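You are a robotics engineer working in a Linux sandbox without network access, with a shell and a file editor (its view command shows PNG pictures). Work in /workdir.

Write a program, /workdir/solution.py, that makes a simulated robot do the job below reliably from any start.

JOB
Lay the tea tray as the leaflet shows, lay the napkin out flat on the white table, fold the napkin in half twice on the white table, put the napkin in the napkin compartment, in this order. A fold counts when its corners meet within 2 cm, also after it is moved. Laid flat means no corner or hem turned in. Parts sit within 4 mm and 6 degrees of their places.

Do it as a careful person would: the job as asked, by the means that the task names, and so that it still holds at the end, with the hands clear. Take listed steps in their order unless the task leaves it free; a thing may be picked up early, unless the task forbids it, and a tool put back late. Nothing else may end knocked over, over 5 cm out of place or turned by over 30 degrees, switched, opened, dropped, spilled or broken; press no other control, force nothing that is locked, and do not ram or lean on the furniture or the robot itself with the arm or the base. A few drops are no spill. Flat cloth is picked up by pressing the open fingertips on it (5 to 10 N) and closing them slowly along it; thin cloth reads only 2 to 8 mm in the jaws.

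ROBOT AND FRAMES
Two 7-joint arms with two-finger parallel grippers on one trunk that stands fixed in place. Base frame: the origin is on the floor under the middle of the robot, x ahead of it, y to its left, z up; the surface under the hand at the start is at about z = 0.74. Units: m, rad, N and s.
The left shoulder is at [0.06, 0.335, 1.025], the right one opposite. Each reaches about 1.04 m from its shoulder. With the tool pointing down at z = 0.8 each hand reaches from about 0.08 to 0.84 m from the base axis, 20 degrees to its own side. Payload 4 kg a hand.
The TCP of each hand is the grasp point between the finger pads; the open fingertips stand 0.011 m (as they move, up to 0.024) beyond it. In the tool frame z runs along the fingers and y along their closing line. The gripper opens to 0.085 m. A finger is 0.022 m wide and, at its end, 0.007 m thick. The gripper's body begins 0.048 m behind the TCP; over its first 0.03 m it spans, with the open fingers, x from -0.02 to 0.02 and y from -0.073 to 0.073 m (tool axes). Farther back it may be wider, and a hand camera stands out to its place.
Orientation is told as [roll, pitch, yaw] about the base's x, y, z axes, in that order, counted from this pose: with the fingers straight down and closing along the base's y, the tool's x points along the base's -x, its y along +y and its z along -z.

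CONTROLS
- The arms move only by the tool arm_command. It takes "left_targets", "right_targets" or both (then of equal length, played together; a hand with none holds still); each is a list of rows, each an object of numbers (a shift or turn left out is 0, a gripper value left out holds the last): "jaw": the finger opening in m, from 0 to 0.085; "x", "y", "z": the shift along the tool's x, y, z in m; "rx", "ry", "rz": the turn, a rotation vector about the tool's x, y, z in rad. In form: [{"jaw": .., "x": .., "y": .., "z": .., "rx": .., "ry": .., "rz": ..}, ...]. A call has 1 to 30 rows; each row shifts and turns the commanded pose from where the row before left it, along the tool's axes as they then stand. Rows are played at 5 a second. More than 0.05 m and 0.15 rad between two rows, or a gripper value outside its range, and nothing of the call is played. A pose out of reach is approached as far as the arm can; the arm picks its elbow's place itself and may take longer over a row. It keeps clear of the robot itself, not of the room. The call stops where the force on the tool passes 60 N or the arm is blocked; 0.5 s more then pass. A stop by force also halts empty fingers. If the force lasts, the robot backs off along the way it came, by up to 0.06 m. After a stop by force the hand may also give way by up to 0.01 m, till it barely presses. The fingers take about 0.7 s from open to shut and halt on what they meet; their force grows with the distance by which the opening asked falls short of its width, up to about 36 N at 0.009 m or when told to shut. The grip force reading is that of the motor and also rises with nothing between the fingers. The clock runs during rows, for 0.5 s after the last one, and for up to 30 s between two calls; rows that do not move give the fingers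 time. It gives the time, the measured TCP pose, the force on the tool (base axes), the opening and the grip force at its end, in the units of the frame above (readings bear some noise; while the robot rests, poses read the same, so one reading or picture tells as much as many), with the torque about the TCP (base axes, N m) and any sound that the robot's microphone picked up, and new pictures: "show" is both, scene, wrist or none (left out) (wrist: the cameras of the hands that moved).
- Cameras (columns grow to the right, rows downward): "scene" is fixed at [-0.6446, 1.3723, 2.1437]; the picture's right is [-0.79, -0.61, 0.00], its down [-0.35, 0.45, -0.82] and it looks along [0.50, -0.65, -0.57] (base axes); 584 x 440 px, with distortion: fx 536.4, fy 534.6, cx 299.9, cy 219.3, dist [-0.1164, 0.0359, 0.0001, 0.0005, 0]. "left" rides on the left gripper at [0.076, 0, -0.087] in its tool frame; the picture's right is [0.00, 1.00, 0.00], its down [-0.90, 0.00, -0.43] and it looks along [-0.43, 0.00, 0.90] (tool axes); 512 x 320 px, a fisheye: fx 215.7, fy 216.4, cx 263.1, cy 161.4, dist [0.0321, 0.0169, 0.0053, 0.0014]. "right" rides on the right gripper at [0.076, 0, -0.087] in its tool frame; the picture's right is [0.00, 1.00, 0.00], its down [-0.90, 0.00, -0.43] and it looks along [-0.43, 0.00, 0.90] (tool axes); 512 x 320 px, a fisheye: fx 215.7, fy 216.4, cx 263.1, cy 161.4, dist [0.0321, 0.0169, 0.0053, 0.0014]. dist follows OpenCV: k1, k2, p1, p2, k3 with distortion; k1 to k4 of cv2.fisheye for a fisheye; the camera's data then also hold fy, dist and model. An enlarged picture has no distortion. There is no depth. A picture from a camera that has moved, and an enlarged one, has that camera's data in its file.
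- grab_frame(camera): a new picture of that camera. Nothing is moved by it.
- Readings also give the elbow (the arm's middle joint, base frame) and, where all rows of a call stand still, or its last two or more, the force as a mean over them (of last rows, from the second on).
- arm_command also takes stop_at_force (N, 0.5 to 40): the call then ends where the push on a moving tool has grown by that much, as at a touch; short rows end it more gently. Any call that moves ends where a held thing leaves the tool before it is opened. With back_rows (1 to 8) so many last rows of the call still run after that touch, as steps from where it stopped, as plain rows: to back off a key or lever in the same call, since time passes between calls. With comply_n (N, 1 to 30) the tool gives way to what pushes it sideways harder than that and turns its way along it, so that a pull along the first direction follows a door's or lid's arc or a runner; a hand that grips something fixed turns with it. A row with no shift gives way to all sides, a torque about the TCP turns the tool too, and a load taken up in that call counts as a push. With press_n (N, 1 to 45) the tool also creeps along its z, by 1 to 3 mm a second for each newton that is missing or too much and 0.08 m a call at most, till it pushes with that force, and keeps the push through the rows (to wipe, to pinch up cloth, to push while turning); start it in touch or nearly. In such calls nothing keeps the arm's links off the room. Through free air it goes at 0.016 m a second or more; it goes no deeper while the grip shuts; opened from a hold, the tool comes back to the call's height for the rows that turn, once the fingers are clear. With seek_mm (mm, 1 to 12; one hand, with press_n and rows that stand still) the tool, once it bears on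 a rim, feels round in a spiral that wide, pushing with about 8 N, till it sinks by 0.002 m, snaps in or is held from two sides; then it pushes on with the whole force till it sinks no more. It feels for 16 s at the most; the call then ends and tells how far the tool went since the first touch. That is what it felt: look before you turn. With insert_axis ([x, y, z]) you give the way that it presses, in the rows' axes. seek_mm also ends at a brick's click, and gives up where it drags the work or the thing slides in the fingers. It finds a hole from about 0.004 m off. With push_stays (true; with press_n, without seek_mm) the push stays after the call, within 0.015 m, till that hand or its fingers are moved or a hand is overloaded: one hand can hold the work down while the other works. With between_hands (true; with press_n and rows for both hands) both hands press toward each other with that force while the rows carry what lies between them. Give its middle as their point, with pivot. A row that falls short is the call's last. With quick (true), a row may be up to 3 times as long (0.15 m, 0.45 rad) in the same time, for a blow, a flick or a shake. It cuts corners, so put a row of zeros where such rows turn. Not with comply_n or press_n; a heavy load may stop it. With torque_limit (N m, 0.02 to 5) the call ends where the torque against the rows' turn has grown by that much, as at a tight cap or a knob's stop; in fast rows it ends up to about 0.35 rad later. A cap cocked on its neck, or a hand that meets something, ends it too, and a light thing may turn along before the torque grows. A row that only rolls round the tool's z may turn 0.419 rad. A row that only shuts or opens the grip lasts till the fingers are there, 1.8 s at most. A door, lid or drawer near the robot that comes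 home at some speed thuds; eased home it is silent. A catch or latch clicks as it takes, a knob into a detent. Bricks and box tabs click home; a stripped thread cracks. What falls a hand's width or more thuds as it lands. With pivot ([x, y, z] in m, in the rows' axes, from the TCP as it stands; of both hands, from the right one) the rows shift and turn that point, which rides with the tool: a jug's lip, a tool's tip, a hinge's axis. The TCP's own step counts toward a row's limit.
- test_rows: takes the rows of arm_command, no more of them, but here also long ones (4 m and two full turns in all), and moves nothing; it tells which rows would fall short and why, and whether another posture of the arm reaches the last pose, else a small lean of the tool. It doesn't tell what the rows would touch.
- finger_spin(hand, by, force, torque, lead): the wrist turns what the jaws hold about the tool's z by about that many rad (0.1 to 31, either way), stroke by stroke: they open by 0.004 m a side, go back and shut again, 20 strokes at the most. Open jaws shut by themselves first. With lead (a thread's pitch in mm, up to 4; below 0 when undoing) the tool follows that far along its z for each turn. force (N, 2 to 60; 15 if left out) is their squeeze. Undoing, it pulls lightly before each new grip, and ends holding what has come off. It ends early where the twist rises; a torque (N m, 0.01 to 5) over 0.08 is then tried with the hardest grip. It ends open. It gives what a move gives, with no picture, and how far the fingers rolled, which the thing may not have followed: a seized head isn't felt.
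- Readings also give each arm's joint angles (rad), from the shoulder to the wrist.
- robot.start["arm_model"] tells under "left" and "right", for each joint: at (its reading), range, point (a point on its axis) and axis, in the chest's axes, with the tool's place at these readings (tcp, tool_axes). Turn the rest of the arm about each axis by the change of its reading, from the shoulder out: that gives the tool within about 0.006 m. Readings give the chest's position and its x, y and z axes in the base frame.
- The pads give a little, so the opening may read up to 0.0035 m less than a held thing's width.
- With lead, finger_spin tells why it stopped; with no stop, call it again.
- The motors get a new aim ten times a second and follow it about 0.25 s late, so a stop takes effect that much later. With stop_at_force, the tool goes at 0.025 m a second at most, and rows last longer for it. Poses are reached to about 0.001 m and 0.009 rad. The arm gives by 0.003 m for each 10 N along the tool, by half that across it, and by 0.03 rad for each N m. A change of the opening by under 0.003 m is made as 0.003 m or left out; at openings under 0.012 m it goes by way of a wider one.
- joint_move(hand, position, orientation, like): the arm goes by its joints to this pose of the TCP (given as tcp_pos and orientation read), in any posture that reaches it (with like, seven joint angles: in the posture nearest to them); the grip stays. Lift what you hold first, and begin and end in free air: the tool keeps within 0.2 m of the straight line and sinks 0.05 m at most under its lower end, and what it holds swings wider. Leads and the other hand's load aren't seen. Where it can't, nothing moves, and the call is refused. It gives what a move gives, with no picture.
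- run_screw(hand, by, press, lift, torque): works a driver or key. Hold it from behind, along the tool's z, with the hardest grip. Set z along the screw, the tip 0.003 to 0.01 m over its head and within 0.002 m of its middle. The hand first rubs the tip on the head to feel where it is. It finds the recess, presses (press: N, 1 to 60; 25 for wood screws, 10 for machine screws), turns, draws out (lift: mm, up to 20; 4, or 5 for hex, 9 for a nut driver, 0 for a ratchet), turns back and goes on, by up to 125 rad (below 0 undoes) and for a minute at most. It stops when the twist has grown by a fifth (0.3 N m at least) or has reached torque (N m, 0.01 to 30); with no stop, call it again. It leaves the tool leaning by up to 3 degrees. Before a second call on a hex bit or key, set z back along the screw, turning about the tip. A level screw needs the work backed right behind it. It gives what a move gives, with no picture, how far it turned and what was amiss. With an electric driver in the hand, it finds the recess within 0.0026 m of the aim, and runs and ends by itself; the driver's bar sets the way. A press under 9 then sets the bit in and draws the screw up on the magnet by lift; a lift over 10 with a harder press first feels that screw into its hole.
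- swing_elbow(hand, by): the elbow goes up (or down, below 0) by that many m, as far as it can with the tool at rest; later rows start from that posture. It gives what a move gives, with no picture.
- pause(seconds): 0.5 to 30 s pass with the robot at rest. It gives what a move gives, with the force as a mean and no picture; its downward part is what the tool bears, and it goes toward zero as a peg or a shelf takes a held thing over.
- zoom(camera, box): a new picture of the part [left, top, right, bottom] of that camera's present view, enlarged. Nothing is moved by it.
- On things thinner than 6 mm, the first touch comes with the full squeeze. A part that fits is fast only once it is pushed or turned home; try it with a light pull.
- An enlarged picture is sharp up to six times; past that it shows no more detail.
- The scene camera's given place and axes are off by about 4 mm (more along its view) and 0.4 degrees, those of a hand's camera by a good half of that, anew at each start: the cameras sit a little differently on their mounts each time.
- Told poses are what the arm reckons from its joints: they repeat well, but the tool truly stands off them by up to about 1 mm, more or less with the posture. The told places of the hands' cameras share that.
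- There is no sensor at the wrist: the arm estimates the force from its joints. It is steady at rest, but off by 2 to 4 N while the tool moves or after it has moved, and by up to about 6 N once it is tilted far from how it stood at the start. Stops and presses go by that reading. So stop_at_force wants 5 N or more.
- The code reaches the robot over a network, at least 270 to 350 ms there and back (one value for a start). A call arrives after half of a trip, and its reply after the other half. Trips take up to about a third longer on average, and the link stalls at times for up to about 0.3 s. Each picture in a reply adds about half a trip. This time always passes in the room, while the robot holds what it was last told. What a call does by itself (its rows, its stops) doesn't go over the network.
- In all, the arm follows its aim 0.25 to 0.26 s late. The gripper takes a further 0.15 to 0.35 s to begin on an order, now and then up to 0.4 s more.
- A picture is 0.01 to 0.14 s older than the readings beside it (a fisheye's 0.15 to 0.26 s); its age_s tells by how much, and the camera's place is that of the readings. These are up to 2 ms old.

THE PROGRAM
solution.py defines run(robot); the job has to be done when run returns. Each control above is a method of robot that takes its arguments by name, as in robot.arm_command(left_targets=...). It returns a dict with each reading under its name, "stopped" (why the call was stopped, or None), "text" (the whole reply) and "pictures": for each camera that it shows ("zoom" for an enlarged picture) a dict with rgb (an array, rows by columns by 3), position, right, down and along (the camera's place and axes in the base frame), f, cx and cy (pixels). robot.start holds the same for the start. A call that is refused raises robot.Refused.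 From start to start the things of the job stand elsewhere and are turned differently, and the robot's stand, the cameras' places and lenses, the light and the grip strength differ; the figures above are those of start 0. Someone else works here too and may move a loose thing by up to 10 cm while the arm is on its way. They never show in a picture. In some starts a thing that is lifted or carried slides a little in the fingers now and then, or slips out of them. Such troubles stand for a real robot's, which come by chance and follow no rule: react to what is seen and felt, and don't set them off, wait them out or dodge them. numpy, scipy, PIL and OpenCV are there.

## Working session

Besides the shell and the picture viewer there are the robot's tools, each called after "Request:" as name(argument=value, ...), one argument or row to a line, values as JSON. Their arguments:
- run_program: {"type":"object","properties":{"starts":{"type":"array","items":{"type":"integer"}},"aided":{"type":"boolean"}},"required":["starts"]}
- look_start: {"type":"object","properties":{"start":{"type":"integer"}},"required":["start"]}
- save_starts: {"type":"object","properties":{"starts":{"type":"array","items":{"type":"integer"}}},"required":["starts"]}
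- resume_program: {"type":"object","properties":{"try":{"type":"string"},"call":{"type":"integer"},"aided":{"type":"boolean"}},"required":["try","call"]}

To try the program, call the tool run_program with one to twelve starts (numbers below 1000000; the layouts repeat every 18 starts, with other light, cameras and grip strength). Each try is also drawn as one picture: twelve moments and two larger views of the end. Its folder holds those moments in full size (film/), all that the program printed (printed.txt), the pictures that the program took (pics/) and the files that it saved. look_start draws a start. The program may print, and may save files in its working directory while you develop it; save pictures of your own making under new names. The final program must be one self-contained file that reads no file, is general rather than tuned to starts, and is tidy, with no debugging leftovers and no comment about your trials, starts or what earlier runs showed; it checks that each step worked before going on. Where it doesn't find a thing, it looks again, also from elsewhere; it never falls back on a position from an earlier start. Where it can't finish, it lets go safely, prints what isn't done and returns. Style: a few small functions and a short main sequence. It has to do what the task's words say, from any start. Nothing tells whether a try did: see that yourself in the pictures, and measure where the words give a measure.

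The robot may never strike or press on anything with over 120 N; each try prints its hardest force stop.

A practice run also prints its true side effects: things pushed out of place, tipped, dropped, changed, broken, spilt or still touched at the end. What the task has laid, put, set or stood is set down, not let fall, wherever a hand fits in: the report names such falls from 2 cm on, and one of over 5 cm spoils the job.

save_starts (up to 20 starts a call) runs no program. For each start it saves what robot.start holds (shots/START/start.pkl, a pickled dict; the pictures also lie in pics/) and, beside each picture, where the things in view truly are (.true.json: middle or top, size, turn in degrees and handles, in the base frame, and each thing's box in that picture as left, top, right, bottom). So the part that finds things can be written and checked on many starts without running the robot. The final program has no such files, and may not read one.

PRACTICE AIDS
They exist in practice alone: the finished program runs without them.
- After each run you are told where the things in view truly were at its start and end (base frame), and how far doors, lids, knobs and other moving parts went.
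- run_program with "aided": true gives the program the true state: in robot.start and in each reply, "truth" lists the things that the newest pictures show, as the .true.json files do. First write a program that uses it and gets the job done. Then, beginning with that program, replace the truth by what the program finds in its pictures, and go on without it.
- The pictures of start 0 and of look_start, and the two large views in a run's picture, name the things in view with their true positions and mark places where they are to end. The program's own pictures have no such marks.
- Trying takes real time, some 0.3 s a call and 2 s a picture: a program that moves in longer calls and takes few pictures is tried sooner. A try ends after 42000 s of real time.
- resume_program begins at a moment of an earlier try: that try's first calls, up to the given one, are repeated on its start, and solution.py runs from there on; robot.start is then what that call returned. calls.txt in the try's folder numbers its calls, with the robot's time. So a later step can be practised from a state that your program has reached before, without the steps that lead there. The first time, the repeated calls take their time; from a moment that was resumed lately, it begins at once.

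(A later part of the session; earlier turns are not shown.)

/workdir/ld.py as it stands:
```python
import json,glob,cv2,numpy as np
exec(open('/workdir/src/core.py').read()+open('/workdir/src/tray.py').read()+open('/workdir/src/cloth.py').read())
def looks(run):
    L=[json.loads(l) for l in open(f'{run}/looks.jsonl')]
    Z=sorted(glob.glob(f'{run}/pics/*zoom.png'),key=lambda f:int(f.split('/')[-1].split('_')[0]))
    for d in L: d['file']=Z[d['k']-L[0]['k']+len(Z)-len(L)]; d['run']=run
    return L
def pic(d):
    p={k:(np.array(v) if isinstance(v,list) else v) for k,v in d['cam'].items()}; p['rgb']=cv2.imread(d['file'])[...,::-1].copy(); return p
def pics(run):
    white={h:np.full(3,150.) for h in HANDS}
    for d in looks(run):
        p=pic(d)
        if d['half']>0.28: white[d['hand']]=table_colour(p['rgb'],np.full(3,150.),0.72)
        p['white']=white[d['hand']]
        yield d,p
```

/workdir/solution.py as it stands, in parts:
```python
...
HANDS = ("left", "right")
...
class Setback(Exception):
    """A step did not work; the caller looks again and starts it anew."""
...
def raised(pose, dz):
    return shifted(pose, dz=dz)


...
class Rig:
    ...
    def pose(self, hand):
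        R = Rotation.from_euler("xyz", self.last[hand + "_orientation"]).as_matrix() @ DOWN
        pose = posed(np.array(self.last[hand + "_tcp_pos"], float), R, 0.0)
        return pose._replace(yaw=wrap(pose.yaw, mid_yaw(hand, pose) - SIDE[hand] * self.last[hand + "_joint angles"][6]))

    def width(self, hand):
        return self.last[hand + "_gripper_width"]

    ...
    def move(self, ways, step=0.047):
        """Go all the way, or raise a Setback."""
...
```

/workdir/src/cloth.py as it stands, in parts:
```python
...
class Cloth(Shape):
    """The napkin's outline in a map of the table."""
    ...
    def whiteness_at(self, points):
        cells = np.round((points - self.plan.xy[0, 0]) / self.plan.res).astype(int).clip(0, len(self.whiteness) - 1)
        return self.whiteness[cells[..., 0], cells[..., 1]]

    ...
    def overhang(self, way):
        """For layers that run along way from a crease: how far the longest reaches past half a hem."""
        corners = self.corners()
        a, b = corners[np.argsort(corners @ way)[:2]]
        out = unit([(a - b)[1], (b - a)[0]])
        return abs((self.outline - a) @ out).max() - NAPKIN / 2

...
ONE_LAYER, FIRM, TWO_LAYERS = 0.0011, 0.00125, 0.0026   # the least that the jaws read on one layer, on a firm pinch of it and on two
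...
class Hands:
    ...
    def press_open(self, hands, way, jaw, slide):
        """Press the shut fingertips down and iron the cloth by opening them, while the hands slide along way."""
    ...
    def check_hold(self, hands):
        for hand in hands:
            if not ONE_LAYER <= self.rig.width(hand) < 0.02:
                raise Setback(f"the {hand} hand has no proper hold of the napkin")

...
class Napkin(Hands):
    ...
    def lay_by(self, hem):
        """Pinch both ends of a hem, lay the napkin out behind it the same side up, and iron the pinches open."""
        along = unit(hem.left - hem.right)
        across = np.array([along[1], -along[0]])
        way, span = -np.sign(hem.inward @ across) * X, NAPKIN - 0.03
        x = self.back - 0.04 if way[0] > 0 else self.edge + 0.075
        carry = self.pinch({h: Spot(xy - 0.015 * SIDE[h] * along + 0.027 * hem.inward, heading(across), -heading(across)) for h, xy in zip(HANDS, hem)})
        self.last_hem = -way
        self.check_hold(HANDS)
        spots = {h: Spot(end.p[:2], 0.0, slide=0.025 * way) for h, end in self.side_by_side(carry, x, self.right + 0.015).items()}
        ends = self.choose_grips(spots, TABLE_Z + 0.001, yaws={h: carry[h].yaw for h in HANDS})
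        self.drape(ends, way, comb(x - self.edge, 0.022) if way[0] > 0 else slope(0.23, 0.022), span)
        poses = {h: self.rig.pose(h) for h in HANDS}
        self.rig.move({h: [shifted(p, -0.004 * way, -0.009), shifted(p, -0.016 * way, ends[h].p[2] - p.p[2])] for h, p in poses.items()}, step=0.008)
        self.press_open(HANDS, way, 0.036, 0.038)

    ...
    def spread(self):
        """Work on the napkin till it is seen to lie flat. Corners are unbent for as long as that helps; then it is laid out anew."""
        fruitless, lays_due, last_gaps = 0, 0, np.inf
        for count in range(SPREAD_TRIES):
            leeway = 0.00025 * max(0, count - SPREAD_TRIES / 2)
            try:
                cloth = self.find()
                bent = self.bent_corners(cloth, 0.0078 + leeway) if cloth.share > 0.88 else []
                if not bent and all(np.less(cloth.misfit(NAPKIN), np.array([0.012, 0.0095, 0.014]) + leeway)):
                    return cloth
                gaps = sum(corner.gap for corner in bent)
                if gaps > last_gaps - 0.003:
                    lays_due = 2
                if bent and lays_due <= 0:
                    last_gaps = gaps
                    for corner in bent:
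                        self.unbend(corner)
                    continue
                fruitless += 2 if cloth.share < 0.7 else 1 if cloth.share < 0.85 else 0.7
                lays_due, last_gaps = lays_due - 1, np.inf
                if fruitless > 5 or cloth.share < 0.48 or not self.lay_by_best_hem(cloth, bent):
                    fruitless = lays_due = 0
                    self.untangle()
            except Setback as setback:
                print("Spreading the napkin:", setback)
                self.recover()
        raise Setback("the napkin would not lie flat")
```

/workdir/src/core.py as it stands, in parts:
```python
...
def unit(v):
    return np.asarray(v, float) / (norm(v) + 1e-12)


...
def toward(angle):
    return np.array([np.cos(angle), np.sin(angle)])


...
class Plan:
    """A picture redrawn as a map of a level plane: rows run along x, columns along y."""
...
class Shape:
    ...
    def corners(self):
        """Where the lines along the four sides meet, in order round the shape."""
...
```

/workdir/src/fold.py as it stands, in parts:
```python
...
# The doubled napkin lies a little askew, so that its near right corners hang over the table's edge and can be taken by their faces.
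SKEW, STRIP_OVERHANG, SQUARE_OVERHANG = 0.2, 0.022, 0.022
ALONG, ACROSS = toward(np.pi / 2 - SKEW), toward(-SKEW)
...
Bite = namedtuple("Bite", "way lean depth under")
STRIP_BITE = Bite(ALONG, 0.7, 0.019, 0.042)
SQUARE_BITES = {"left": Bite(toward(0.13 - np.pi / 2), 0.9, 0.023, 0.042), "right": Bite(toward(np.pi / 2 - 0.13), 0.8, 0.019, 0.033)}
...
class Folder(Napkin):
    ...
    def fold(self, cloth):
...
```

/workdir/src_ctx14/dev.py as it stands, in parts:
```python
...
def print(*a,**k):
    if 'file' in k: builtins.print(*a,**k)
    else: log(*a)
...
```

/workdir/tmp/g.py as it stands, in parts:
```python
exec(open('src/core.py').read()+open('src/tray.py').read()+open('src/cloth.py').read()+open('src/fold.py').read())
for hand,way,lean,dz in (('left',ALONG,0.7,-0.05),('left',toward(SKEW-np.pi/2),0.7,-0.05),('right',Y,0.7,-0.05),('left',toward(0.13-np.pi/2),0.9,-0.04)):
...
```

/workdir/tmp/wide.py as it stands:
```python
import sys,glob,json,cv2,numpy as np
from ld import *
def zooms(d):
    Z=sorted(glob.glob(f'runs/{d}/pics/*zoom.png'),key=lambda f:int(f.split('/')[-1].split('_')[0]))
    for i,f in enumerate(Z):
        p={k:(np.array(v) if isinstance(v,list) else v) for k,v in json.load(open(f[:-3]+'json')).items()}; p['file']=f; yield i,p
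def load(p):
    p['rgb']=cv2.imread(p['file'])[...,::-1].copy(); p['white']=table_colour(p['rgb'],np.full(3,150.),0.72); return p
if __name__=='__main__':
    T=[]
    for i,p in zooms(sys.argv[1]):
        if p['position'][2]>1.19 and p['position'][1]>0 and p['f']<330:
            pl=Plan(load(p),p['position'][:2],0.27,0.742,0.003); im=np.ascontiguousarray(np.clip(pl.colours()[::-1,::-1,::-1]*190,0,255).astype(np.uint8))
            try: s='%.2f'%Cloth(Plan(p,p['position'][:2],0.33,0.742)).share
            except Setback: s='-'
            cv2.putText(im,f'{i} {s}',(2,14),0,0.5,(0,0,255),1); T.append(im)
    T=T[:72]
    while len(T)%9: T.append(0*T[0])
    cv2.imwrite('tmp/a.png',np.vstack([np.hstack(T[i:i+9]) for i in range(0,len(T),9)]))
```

View /workdir/tmp/b.png

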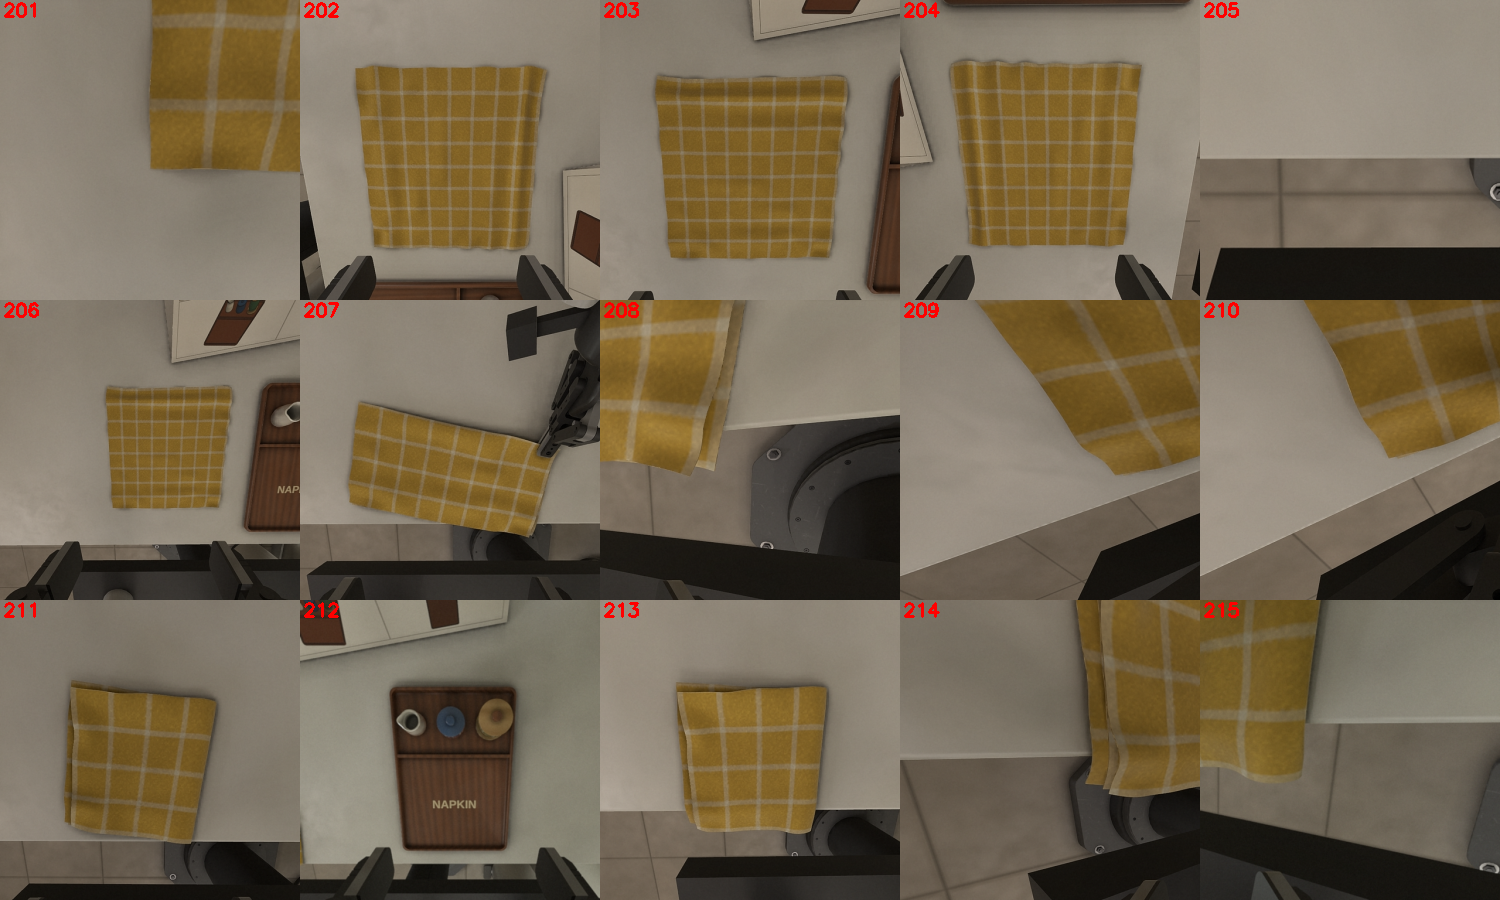

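View /workdir/tmp/a.png

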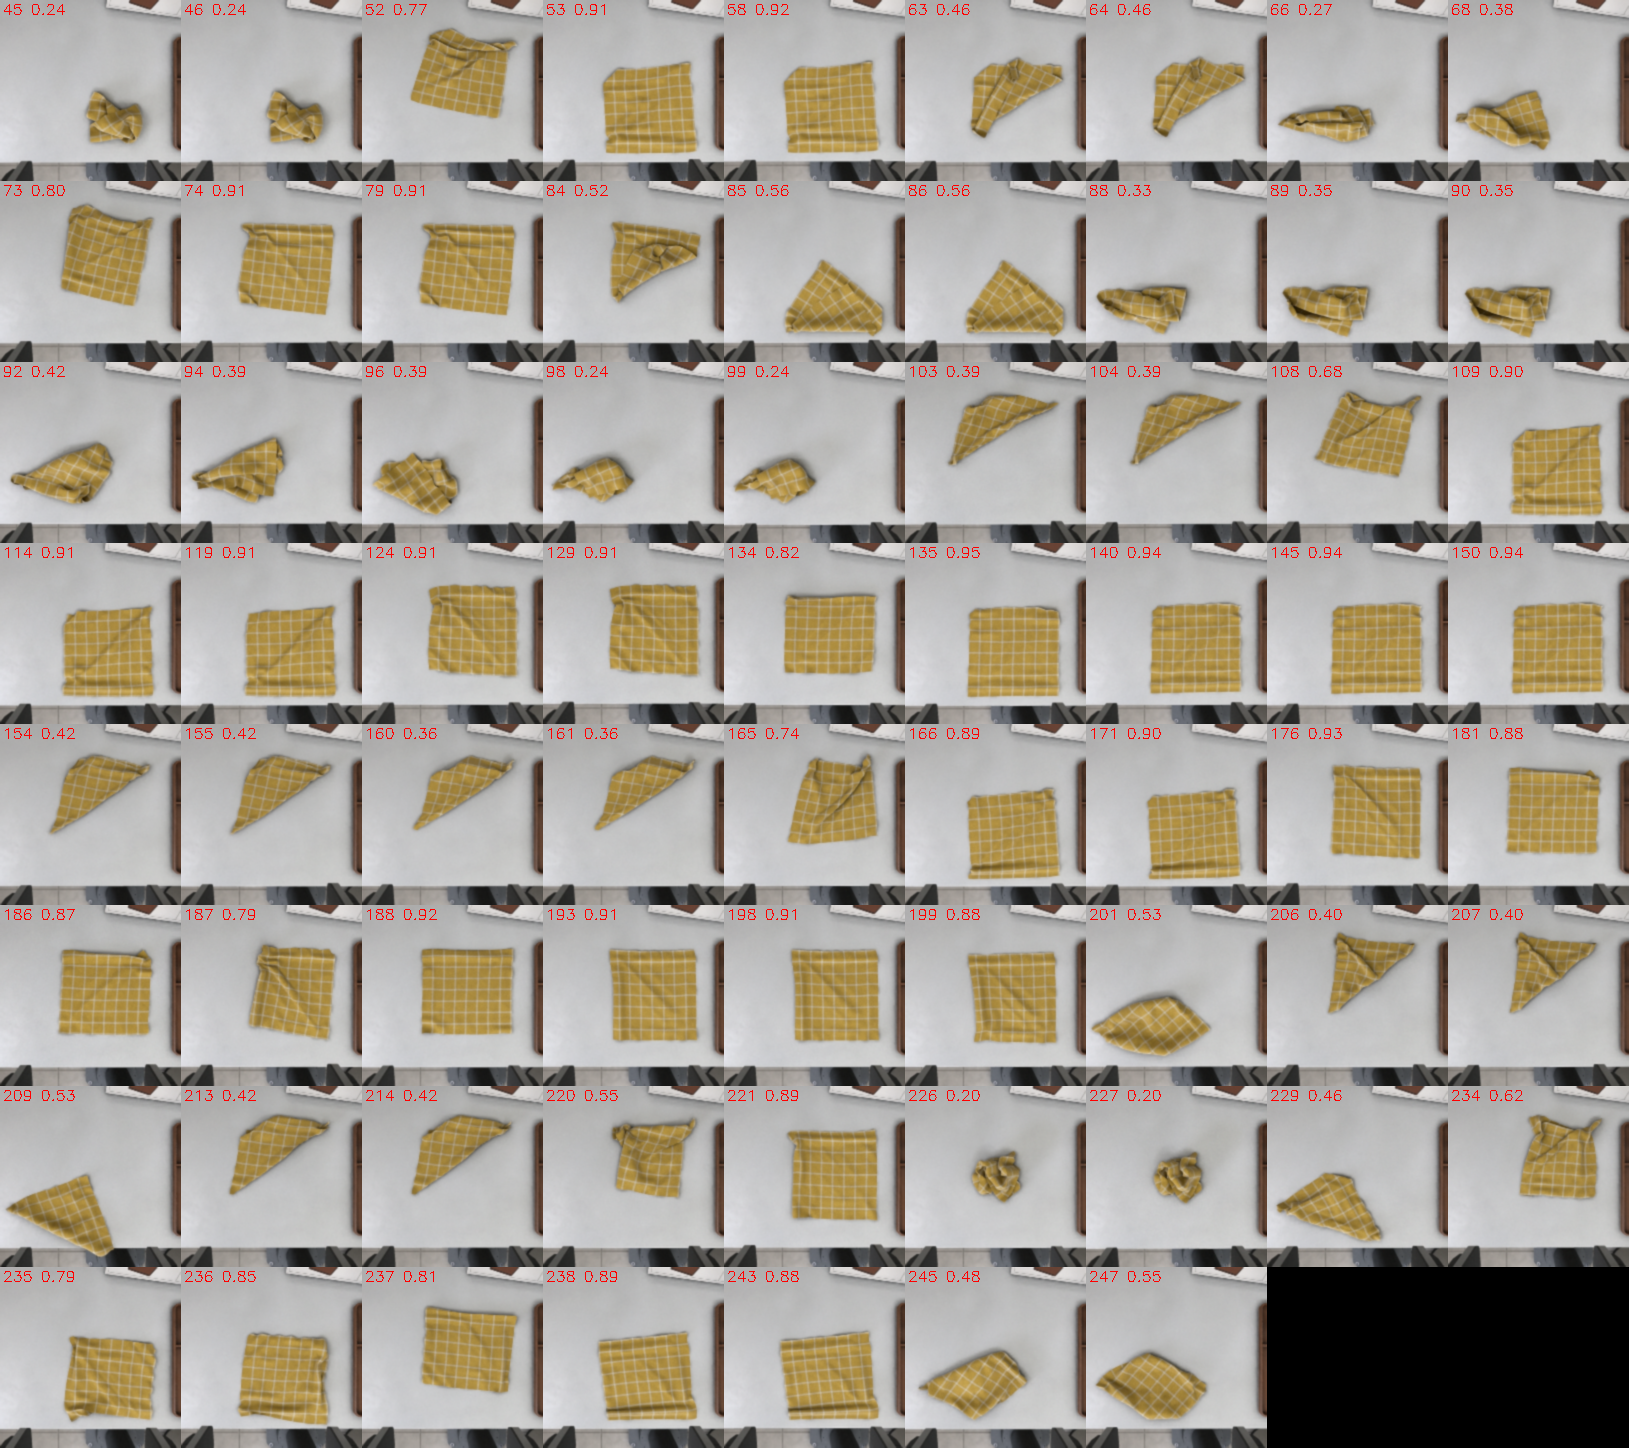

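```bash
cd /workdir && stat -c '%y %n' runs/079_start20[0126] runs/079_start20[012]/film.png runs/079_start20[012]/pics | cut -c12-19,36-; cat > tmp/strip.py <<'EOF'
import sys,glob,re
from tmp.wide import *
def phase(c,p0,along,across,length):
    # position of the stripes along a line: offset of the best comb
    s=np.arange(-0.02,length+0.02,0.0005); w=np.median(c.whiteness_at(p0+s[:,None,None]*along+np.linspace(-0.008,0.008,17)[None,:,None]*across),1)
    m=(s>0.015)&(s<length-0.015); return s[m],w[m]
for d in sorted(sum([glob.glob(f'runs/{r}_start*') for r in sys.argv[1:]],[])):
    Z=list(zooms(d[5:]))
    for i,p in Z:
        if abs(p['position'][2]-1.092)<0.004 and p['position'][1]>0.05:
            try: c=Cloth(Plan(load(p),p['position'][:2],0.198,0.742))
            except Setback: continue
            if not 0.4<c.share<0.6: continue
            AL,AC=toward(np.pi/2-0.2),toward(-0.2)
            o=c.outline; u=o@AC; v=o@AL; near=u<u.min()+0.03
            k=c.corners(); k=k[np.argsort(k@AC)]; n=k[:2][np.argsort(k[:2]@AL)]; f=k[2:][np.argsort(k[2:]@AL)]
            a=unit(n[1]-n[0]); b=np.array([a[1],-a[0]])
            band=(o-n[0])@b; m=(band>0.008)&(band<0.03); t=(o[m]-n[0])@a
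            lo,hi=np.median(t[t<0.02]),np.median(t[t>0.25])
            s,w=phase(c,n[0]+lo*a+0.02*b,a,b,hi-lo); w=w-np.median(w)
            per=np.linspace(0.0325,0.0355,13); z=[(w*np.exp(2j*np.pi*(s-s.mean())/q)).sum() for q in per]; j=np.argmax(np.abs(z))
            mid=np.angle(z[j])/2/np.pi*per[j]
            print(d[5:],i,'share %.2f len %.0f period %.1f midstripe off %.1f  over %.1f'%(c.share,1000*(hi-lo),1000*per[j],1000*mid,1000*c.overhang(-AC)),'excess %.1f'%(1000*(hi-lo-8*per[j])))
EOF
PYTHONPATH=.:$PYTHONPATH python3 tmp/strip.py 079 078; grep -h 'tr stow' runs/078_start*/log.txt | awk '{print $4}' | uniq | tr '\n' ' '
```

```text
08:39:17 runs/079_start200
05:38:27 runs/079_start201
08:10:29 runs/079_start202
06:00:08 runs/079_start206
00:00:00 runs/079_start200/film.png
00:00:00 runs/079_start201/film.png
00:00:00 runs/079_start202/film.png
08:37:35 runs/079_start200/pics
05:38:00 runs/079_start201/pics
08:07:11 runs/079_start202/pics
078_start162 80 share 0.50 len 280 period 34.2 midstripe off 5.2  over 0.7 excess 5.8
078_start162 118 share 0.49 len 278 period 34.7 midstripe off 0.4  over 0.2 excess -0.1
078_start163 89 share 0.51 len 281 period 34.7 midstripe off 5.5  over 1.7 excess 2.6
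078_start164 113 share 0.51 len 280 period 35.0 midstripe off 0.5  over 3.1 excess -0.3
078_start165 90 share 0.51 len 284 period 35.0 midstripe off 0.2  over 3.6 excess 4.0
078_start166 78 share 0.51 len 283 period 34.2 midstripe off -3.8  over 3.3 excess 8.7
078_start168 68 share 0.51 len 277 period 34.7 midstripe off -0.7  over 4.9 excess -1.0
078_start169 64 share 0.50 len 278 period 34.5 midstripe off -2.9  over 1.8 excess 2.0
078_start169 108 share 0.50 len 277 period 34.5 midstripe off -1.8  over 1.0 excess 1.1
078_start170 71 share 0.49 len 277 period 34.7 midstripe off -2.0  over -0.2 excess -1.1
078_start173 78 share 0.51 len 281 period 34.5 midstripe off -3.3  over 3.3 excess 5.4
078_start175 97 share 0.50 len 274 period 34.0 midstripe off 0.0  over 2.9 excess 1.8
079_start200 265 share 0.51 len 282 period 35.2 midstripe off 2.4  over 3.2 excess -0.3
079_start201 73 share 0.51 len 281 period 35.0 midstripe off 5.9  over 2.4 excess 1.2
079_start203 207 share 0.51 len 281 period 35.0 midstripe off 4.7  over 1.2 excess 1.4
079_start204 106 share 0.51 len 278 period 35.0 midstripe off 4.4  over 2.7 excess -1.5
079_start205 92 share 0.49 len 276 period 35.0 midstripe off 3.3  over 0.6 excess -4.2
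079_start205 120 share 0.49 len 275 period 33.8 midstripe off 6.4  over 1.6 excess 4.6
079_start206 91 share 0.50 len 280 period 35.0 midstripe off 2.1  over 2.4 excess -0.1
079_start207 179 share 0.49 len 280 period 34.0 midstripe off 2.4  over -0.3 excess 7.8
079_start208 85 share 0.49 len 275 period 34.2 midstripe off -0.7  over 0.6 excess 1.1
079_start209 76 share 0.51 len 282 period 34.7 midstripe off 2.4  over 3.3 excess 4.1
079_start210 79 share 0.50 len 276 period 34.5 midstripe off 3.3  over 3.4 excess -0.0
079_start211 84 share 0.51 len 282 period 35.5 midstripe off 2.0  over 2.8 excess -2.3
3.2 2.7 3.2 2.7 3.2 2.9 3.2 3.6 3.3 2.6 3.3 3.2 2.8 3.2 2.7 3.2 2.7 3.1 2.8 3.1 3.2 2.8 3.2 4.3 4.8 3.6 4.1 3.1 2.8 3.1 3.2 2.7 3.2 
```

```bash
cd /workdir && PYTHONPATH=.:$PYTHONPATH python3 tmp/wide.py 079_start200
```

```text
(no output)
```

View /workdir/tmp/a.png

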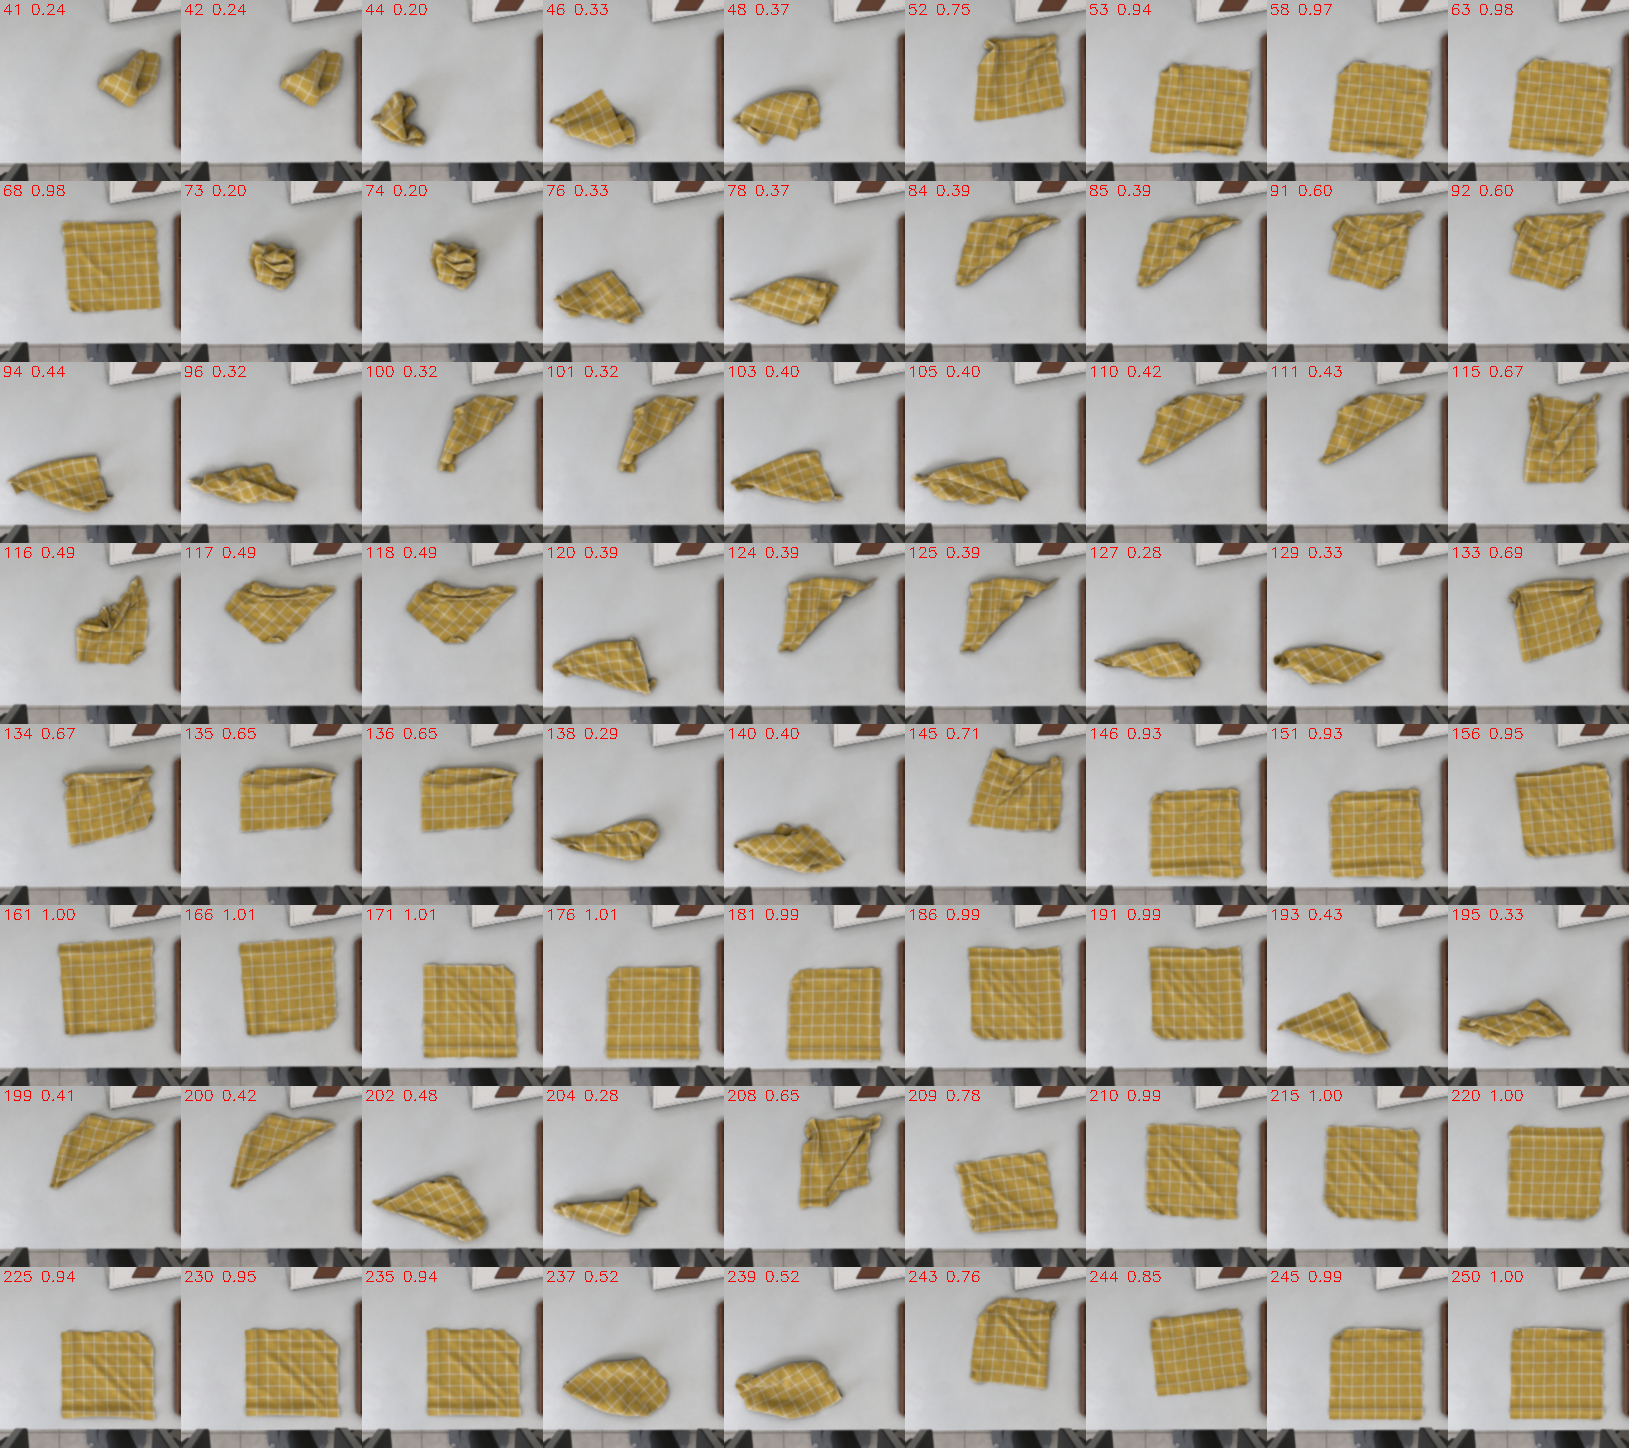

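```bash
cd /workdir && cp -r src src_079 && python3 - <<'EOF'
p='src/cloth.py'; s=open(p).read()
old='''        self.last_hem = -way
        self.check_hold(HANDS)
'''
new='''        if not all(FIRM <= self.rig.width(h) < 0.02 for h in HANDS):
            self.last_hem = hem.inward
            self.rig.move({h: [raised(self.rig.pose(h), -0.029)] for h in HANDS})
            self.press_open(HANDS, -hem.inward, 0.036, 0.018)
            raise Setback("a hand missed its end of the hem")
        self.last_hem = -way
'''
assert old in s; s=s.replace(old,new)
old="if fruitless > 5 or cloth.share < 0.48"
assert old in s; s=s.replace(old,"if fruitless > (5 if cloth.share < 0.85 else 7.5) or cloth.share < 0.48")
open(p,'w').write(s)
p='src/fold.py'; s=open(p).read()
for a,b in (("SKEW, STRIP_OVERHANG, SQUARE_OVERHANG = 0.2, 0.022, 0.022","SKEW, STRIP_OVERHANG, SQUARE_OVERHANG = 0.2, 0.025, 0.022"),("STRIP_BITE = Bite(ALONG, 0.7, 0.019, 0.042)","STRIP_BITE = Bite(ALONG, 0.7, 0.023, 0.042)")):
    assert a in s; s=s.replace(a,b)
open(p,'w').write(s)
EOF
./mk.sh tray cloth fold main && diff tmp/final_079.py solution.py
```

```text
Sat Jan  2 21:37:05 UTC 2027
1068a1069,1073
>         if not all(FIRM <= self.rig.width(h) < 0.02 for h in HANDS):
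>             self.last_hem = hem.inward
>             self.rig.move({h: [raised(self.rig.pose(h), -0.029)] for h in HANDS})
>             self.press_open(HANDS, -hem.inward, 0.036, 0.018)
>             raise Setback("a hand missed its end of the hem")
1070d1074
<         self.check_hold(HANDS)
1136c1140
<                 if fruitless > 5 or cloth.share < 0.48 or not self.lay_by_best_hem(cloth, bent):
---
>                 if fruitless > (5 if cloth.share < 0.85 else 7.5) or cloth.share < 0.48 or not self.lay_by_best_hem(cloth, bent):
1148c1152
< SKEW, STRIP_OVERHANG, SQUARE_OVERHANG = 0.2, 0.022, 0.022
---
> SKEW, STRIP_OVERHANG, SQUARE_OVERHANG = 0.2, 0.025, 0.022
1153c1157
< STRIP_BITE = Bite(ALONG, 0.7, 0.019, 0.042)
---
> STRIP_BITE = Bite(ALONG, 0.7, 0.023, 0.042)
```

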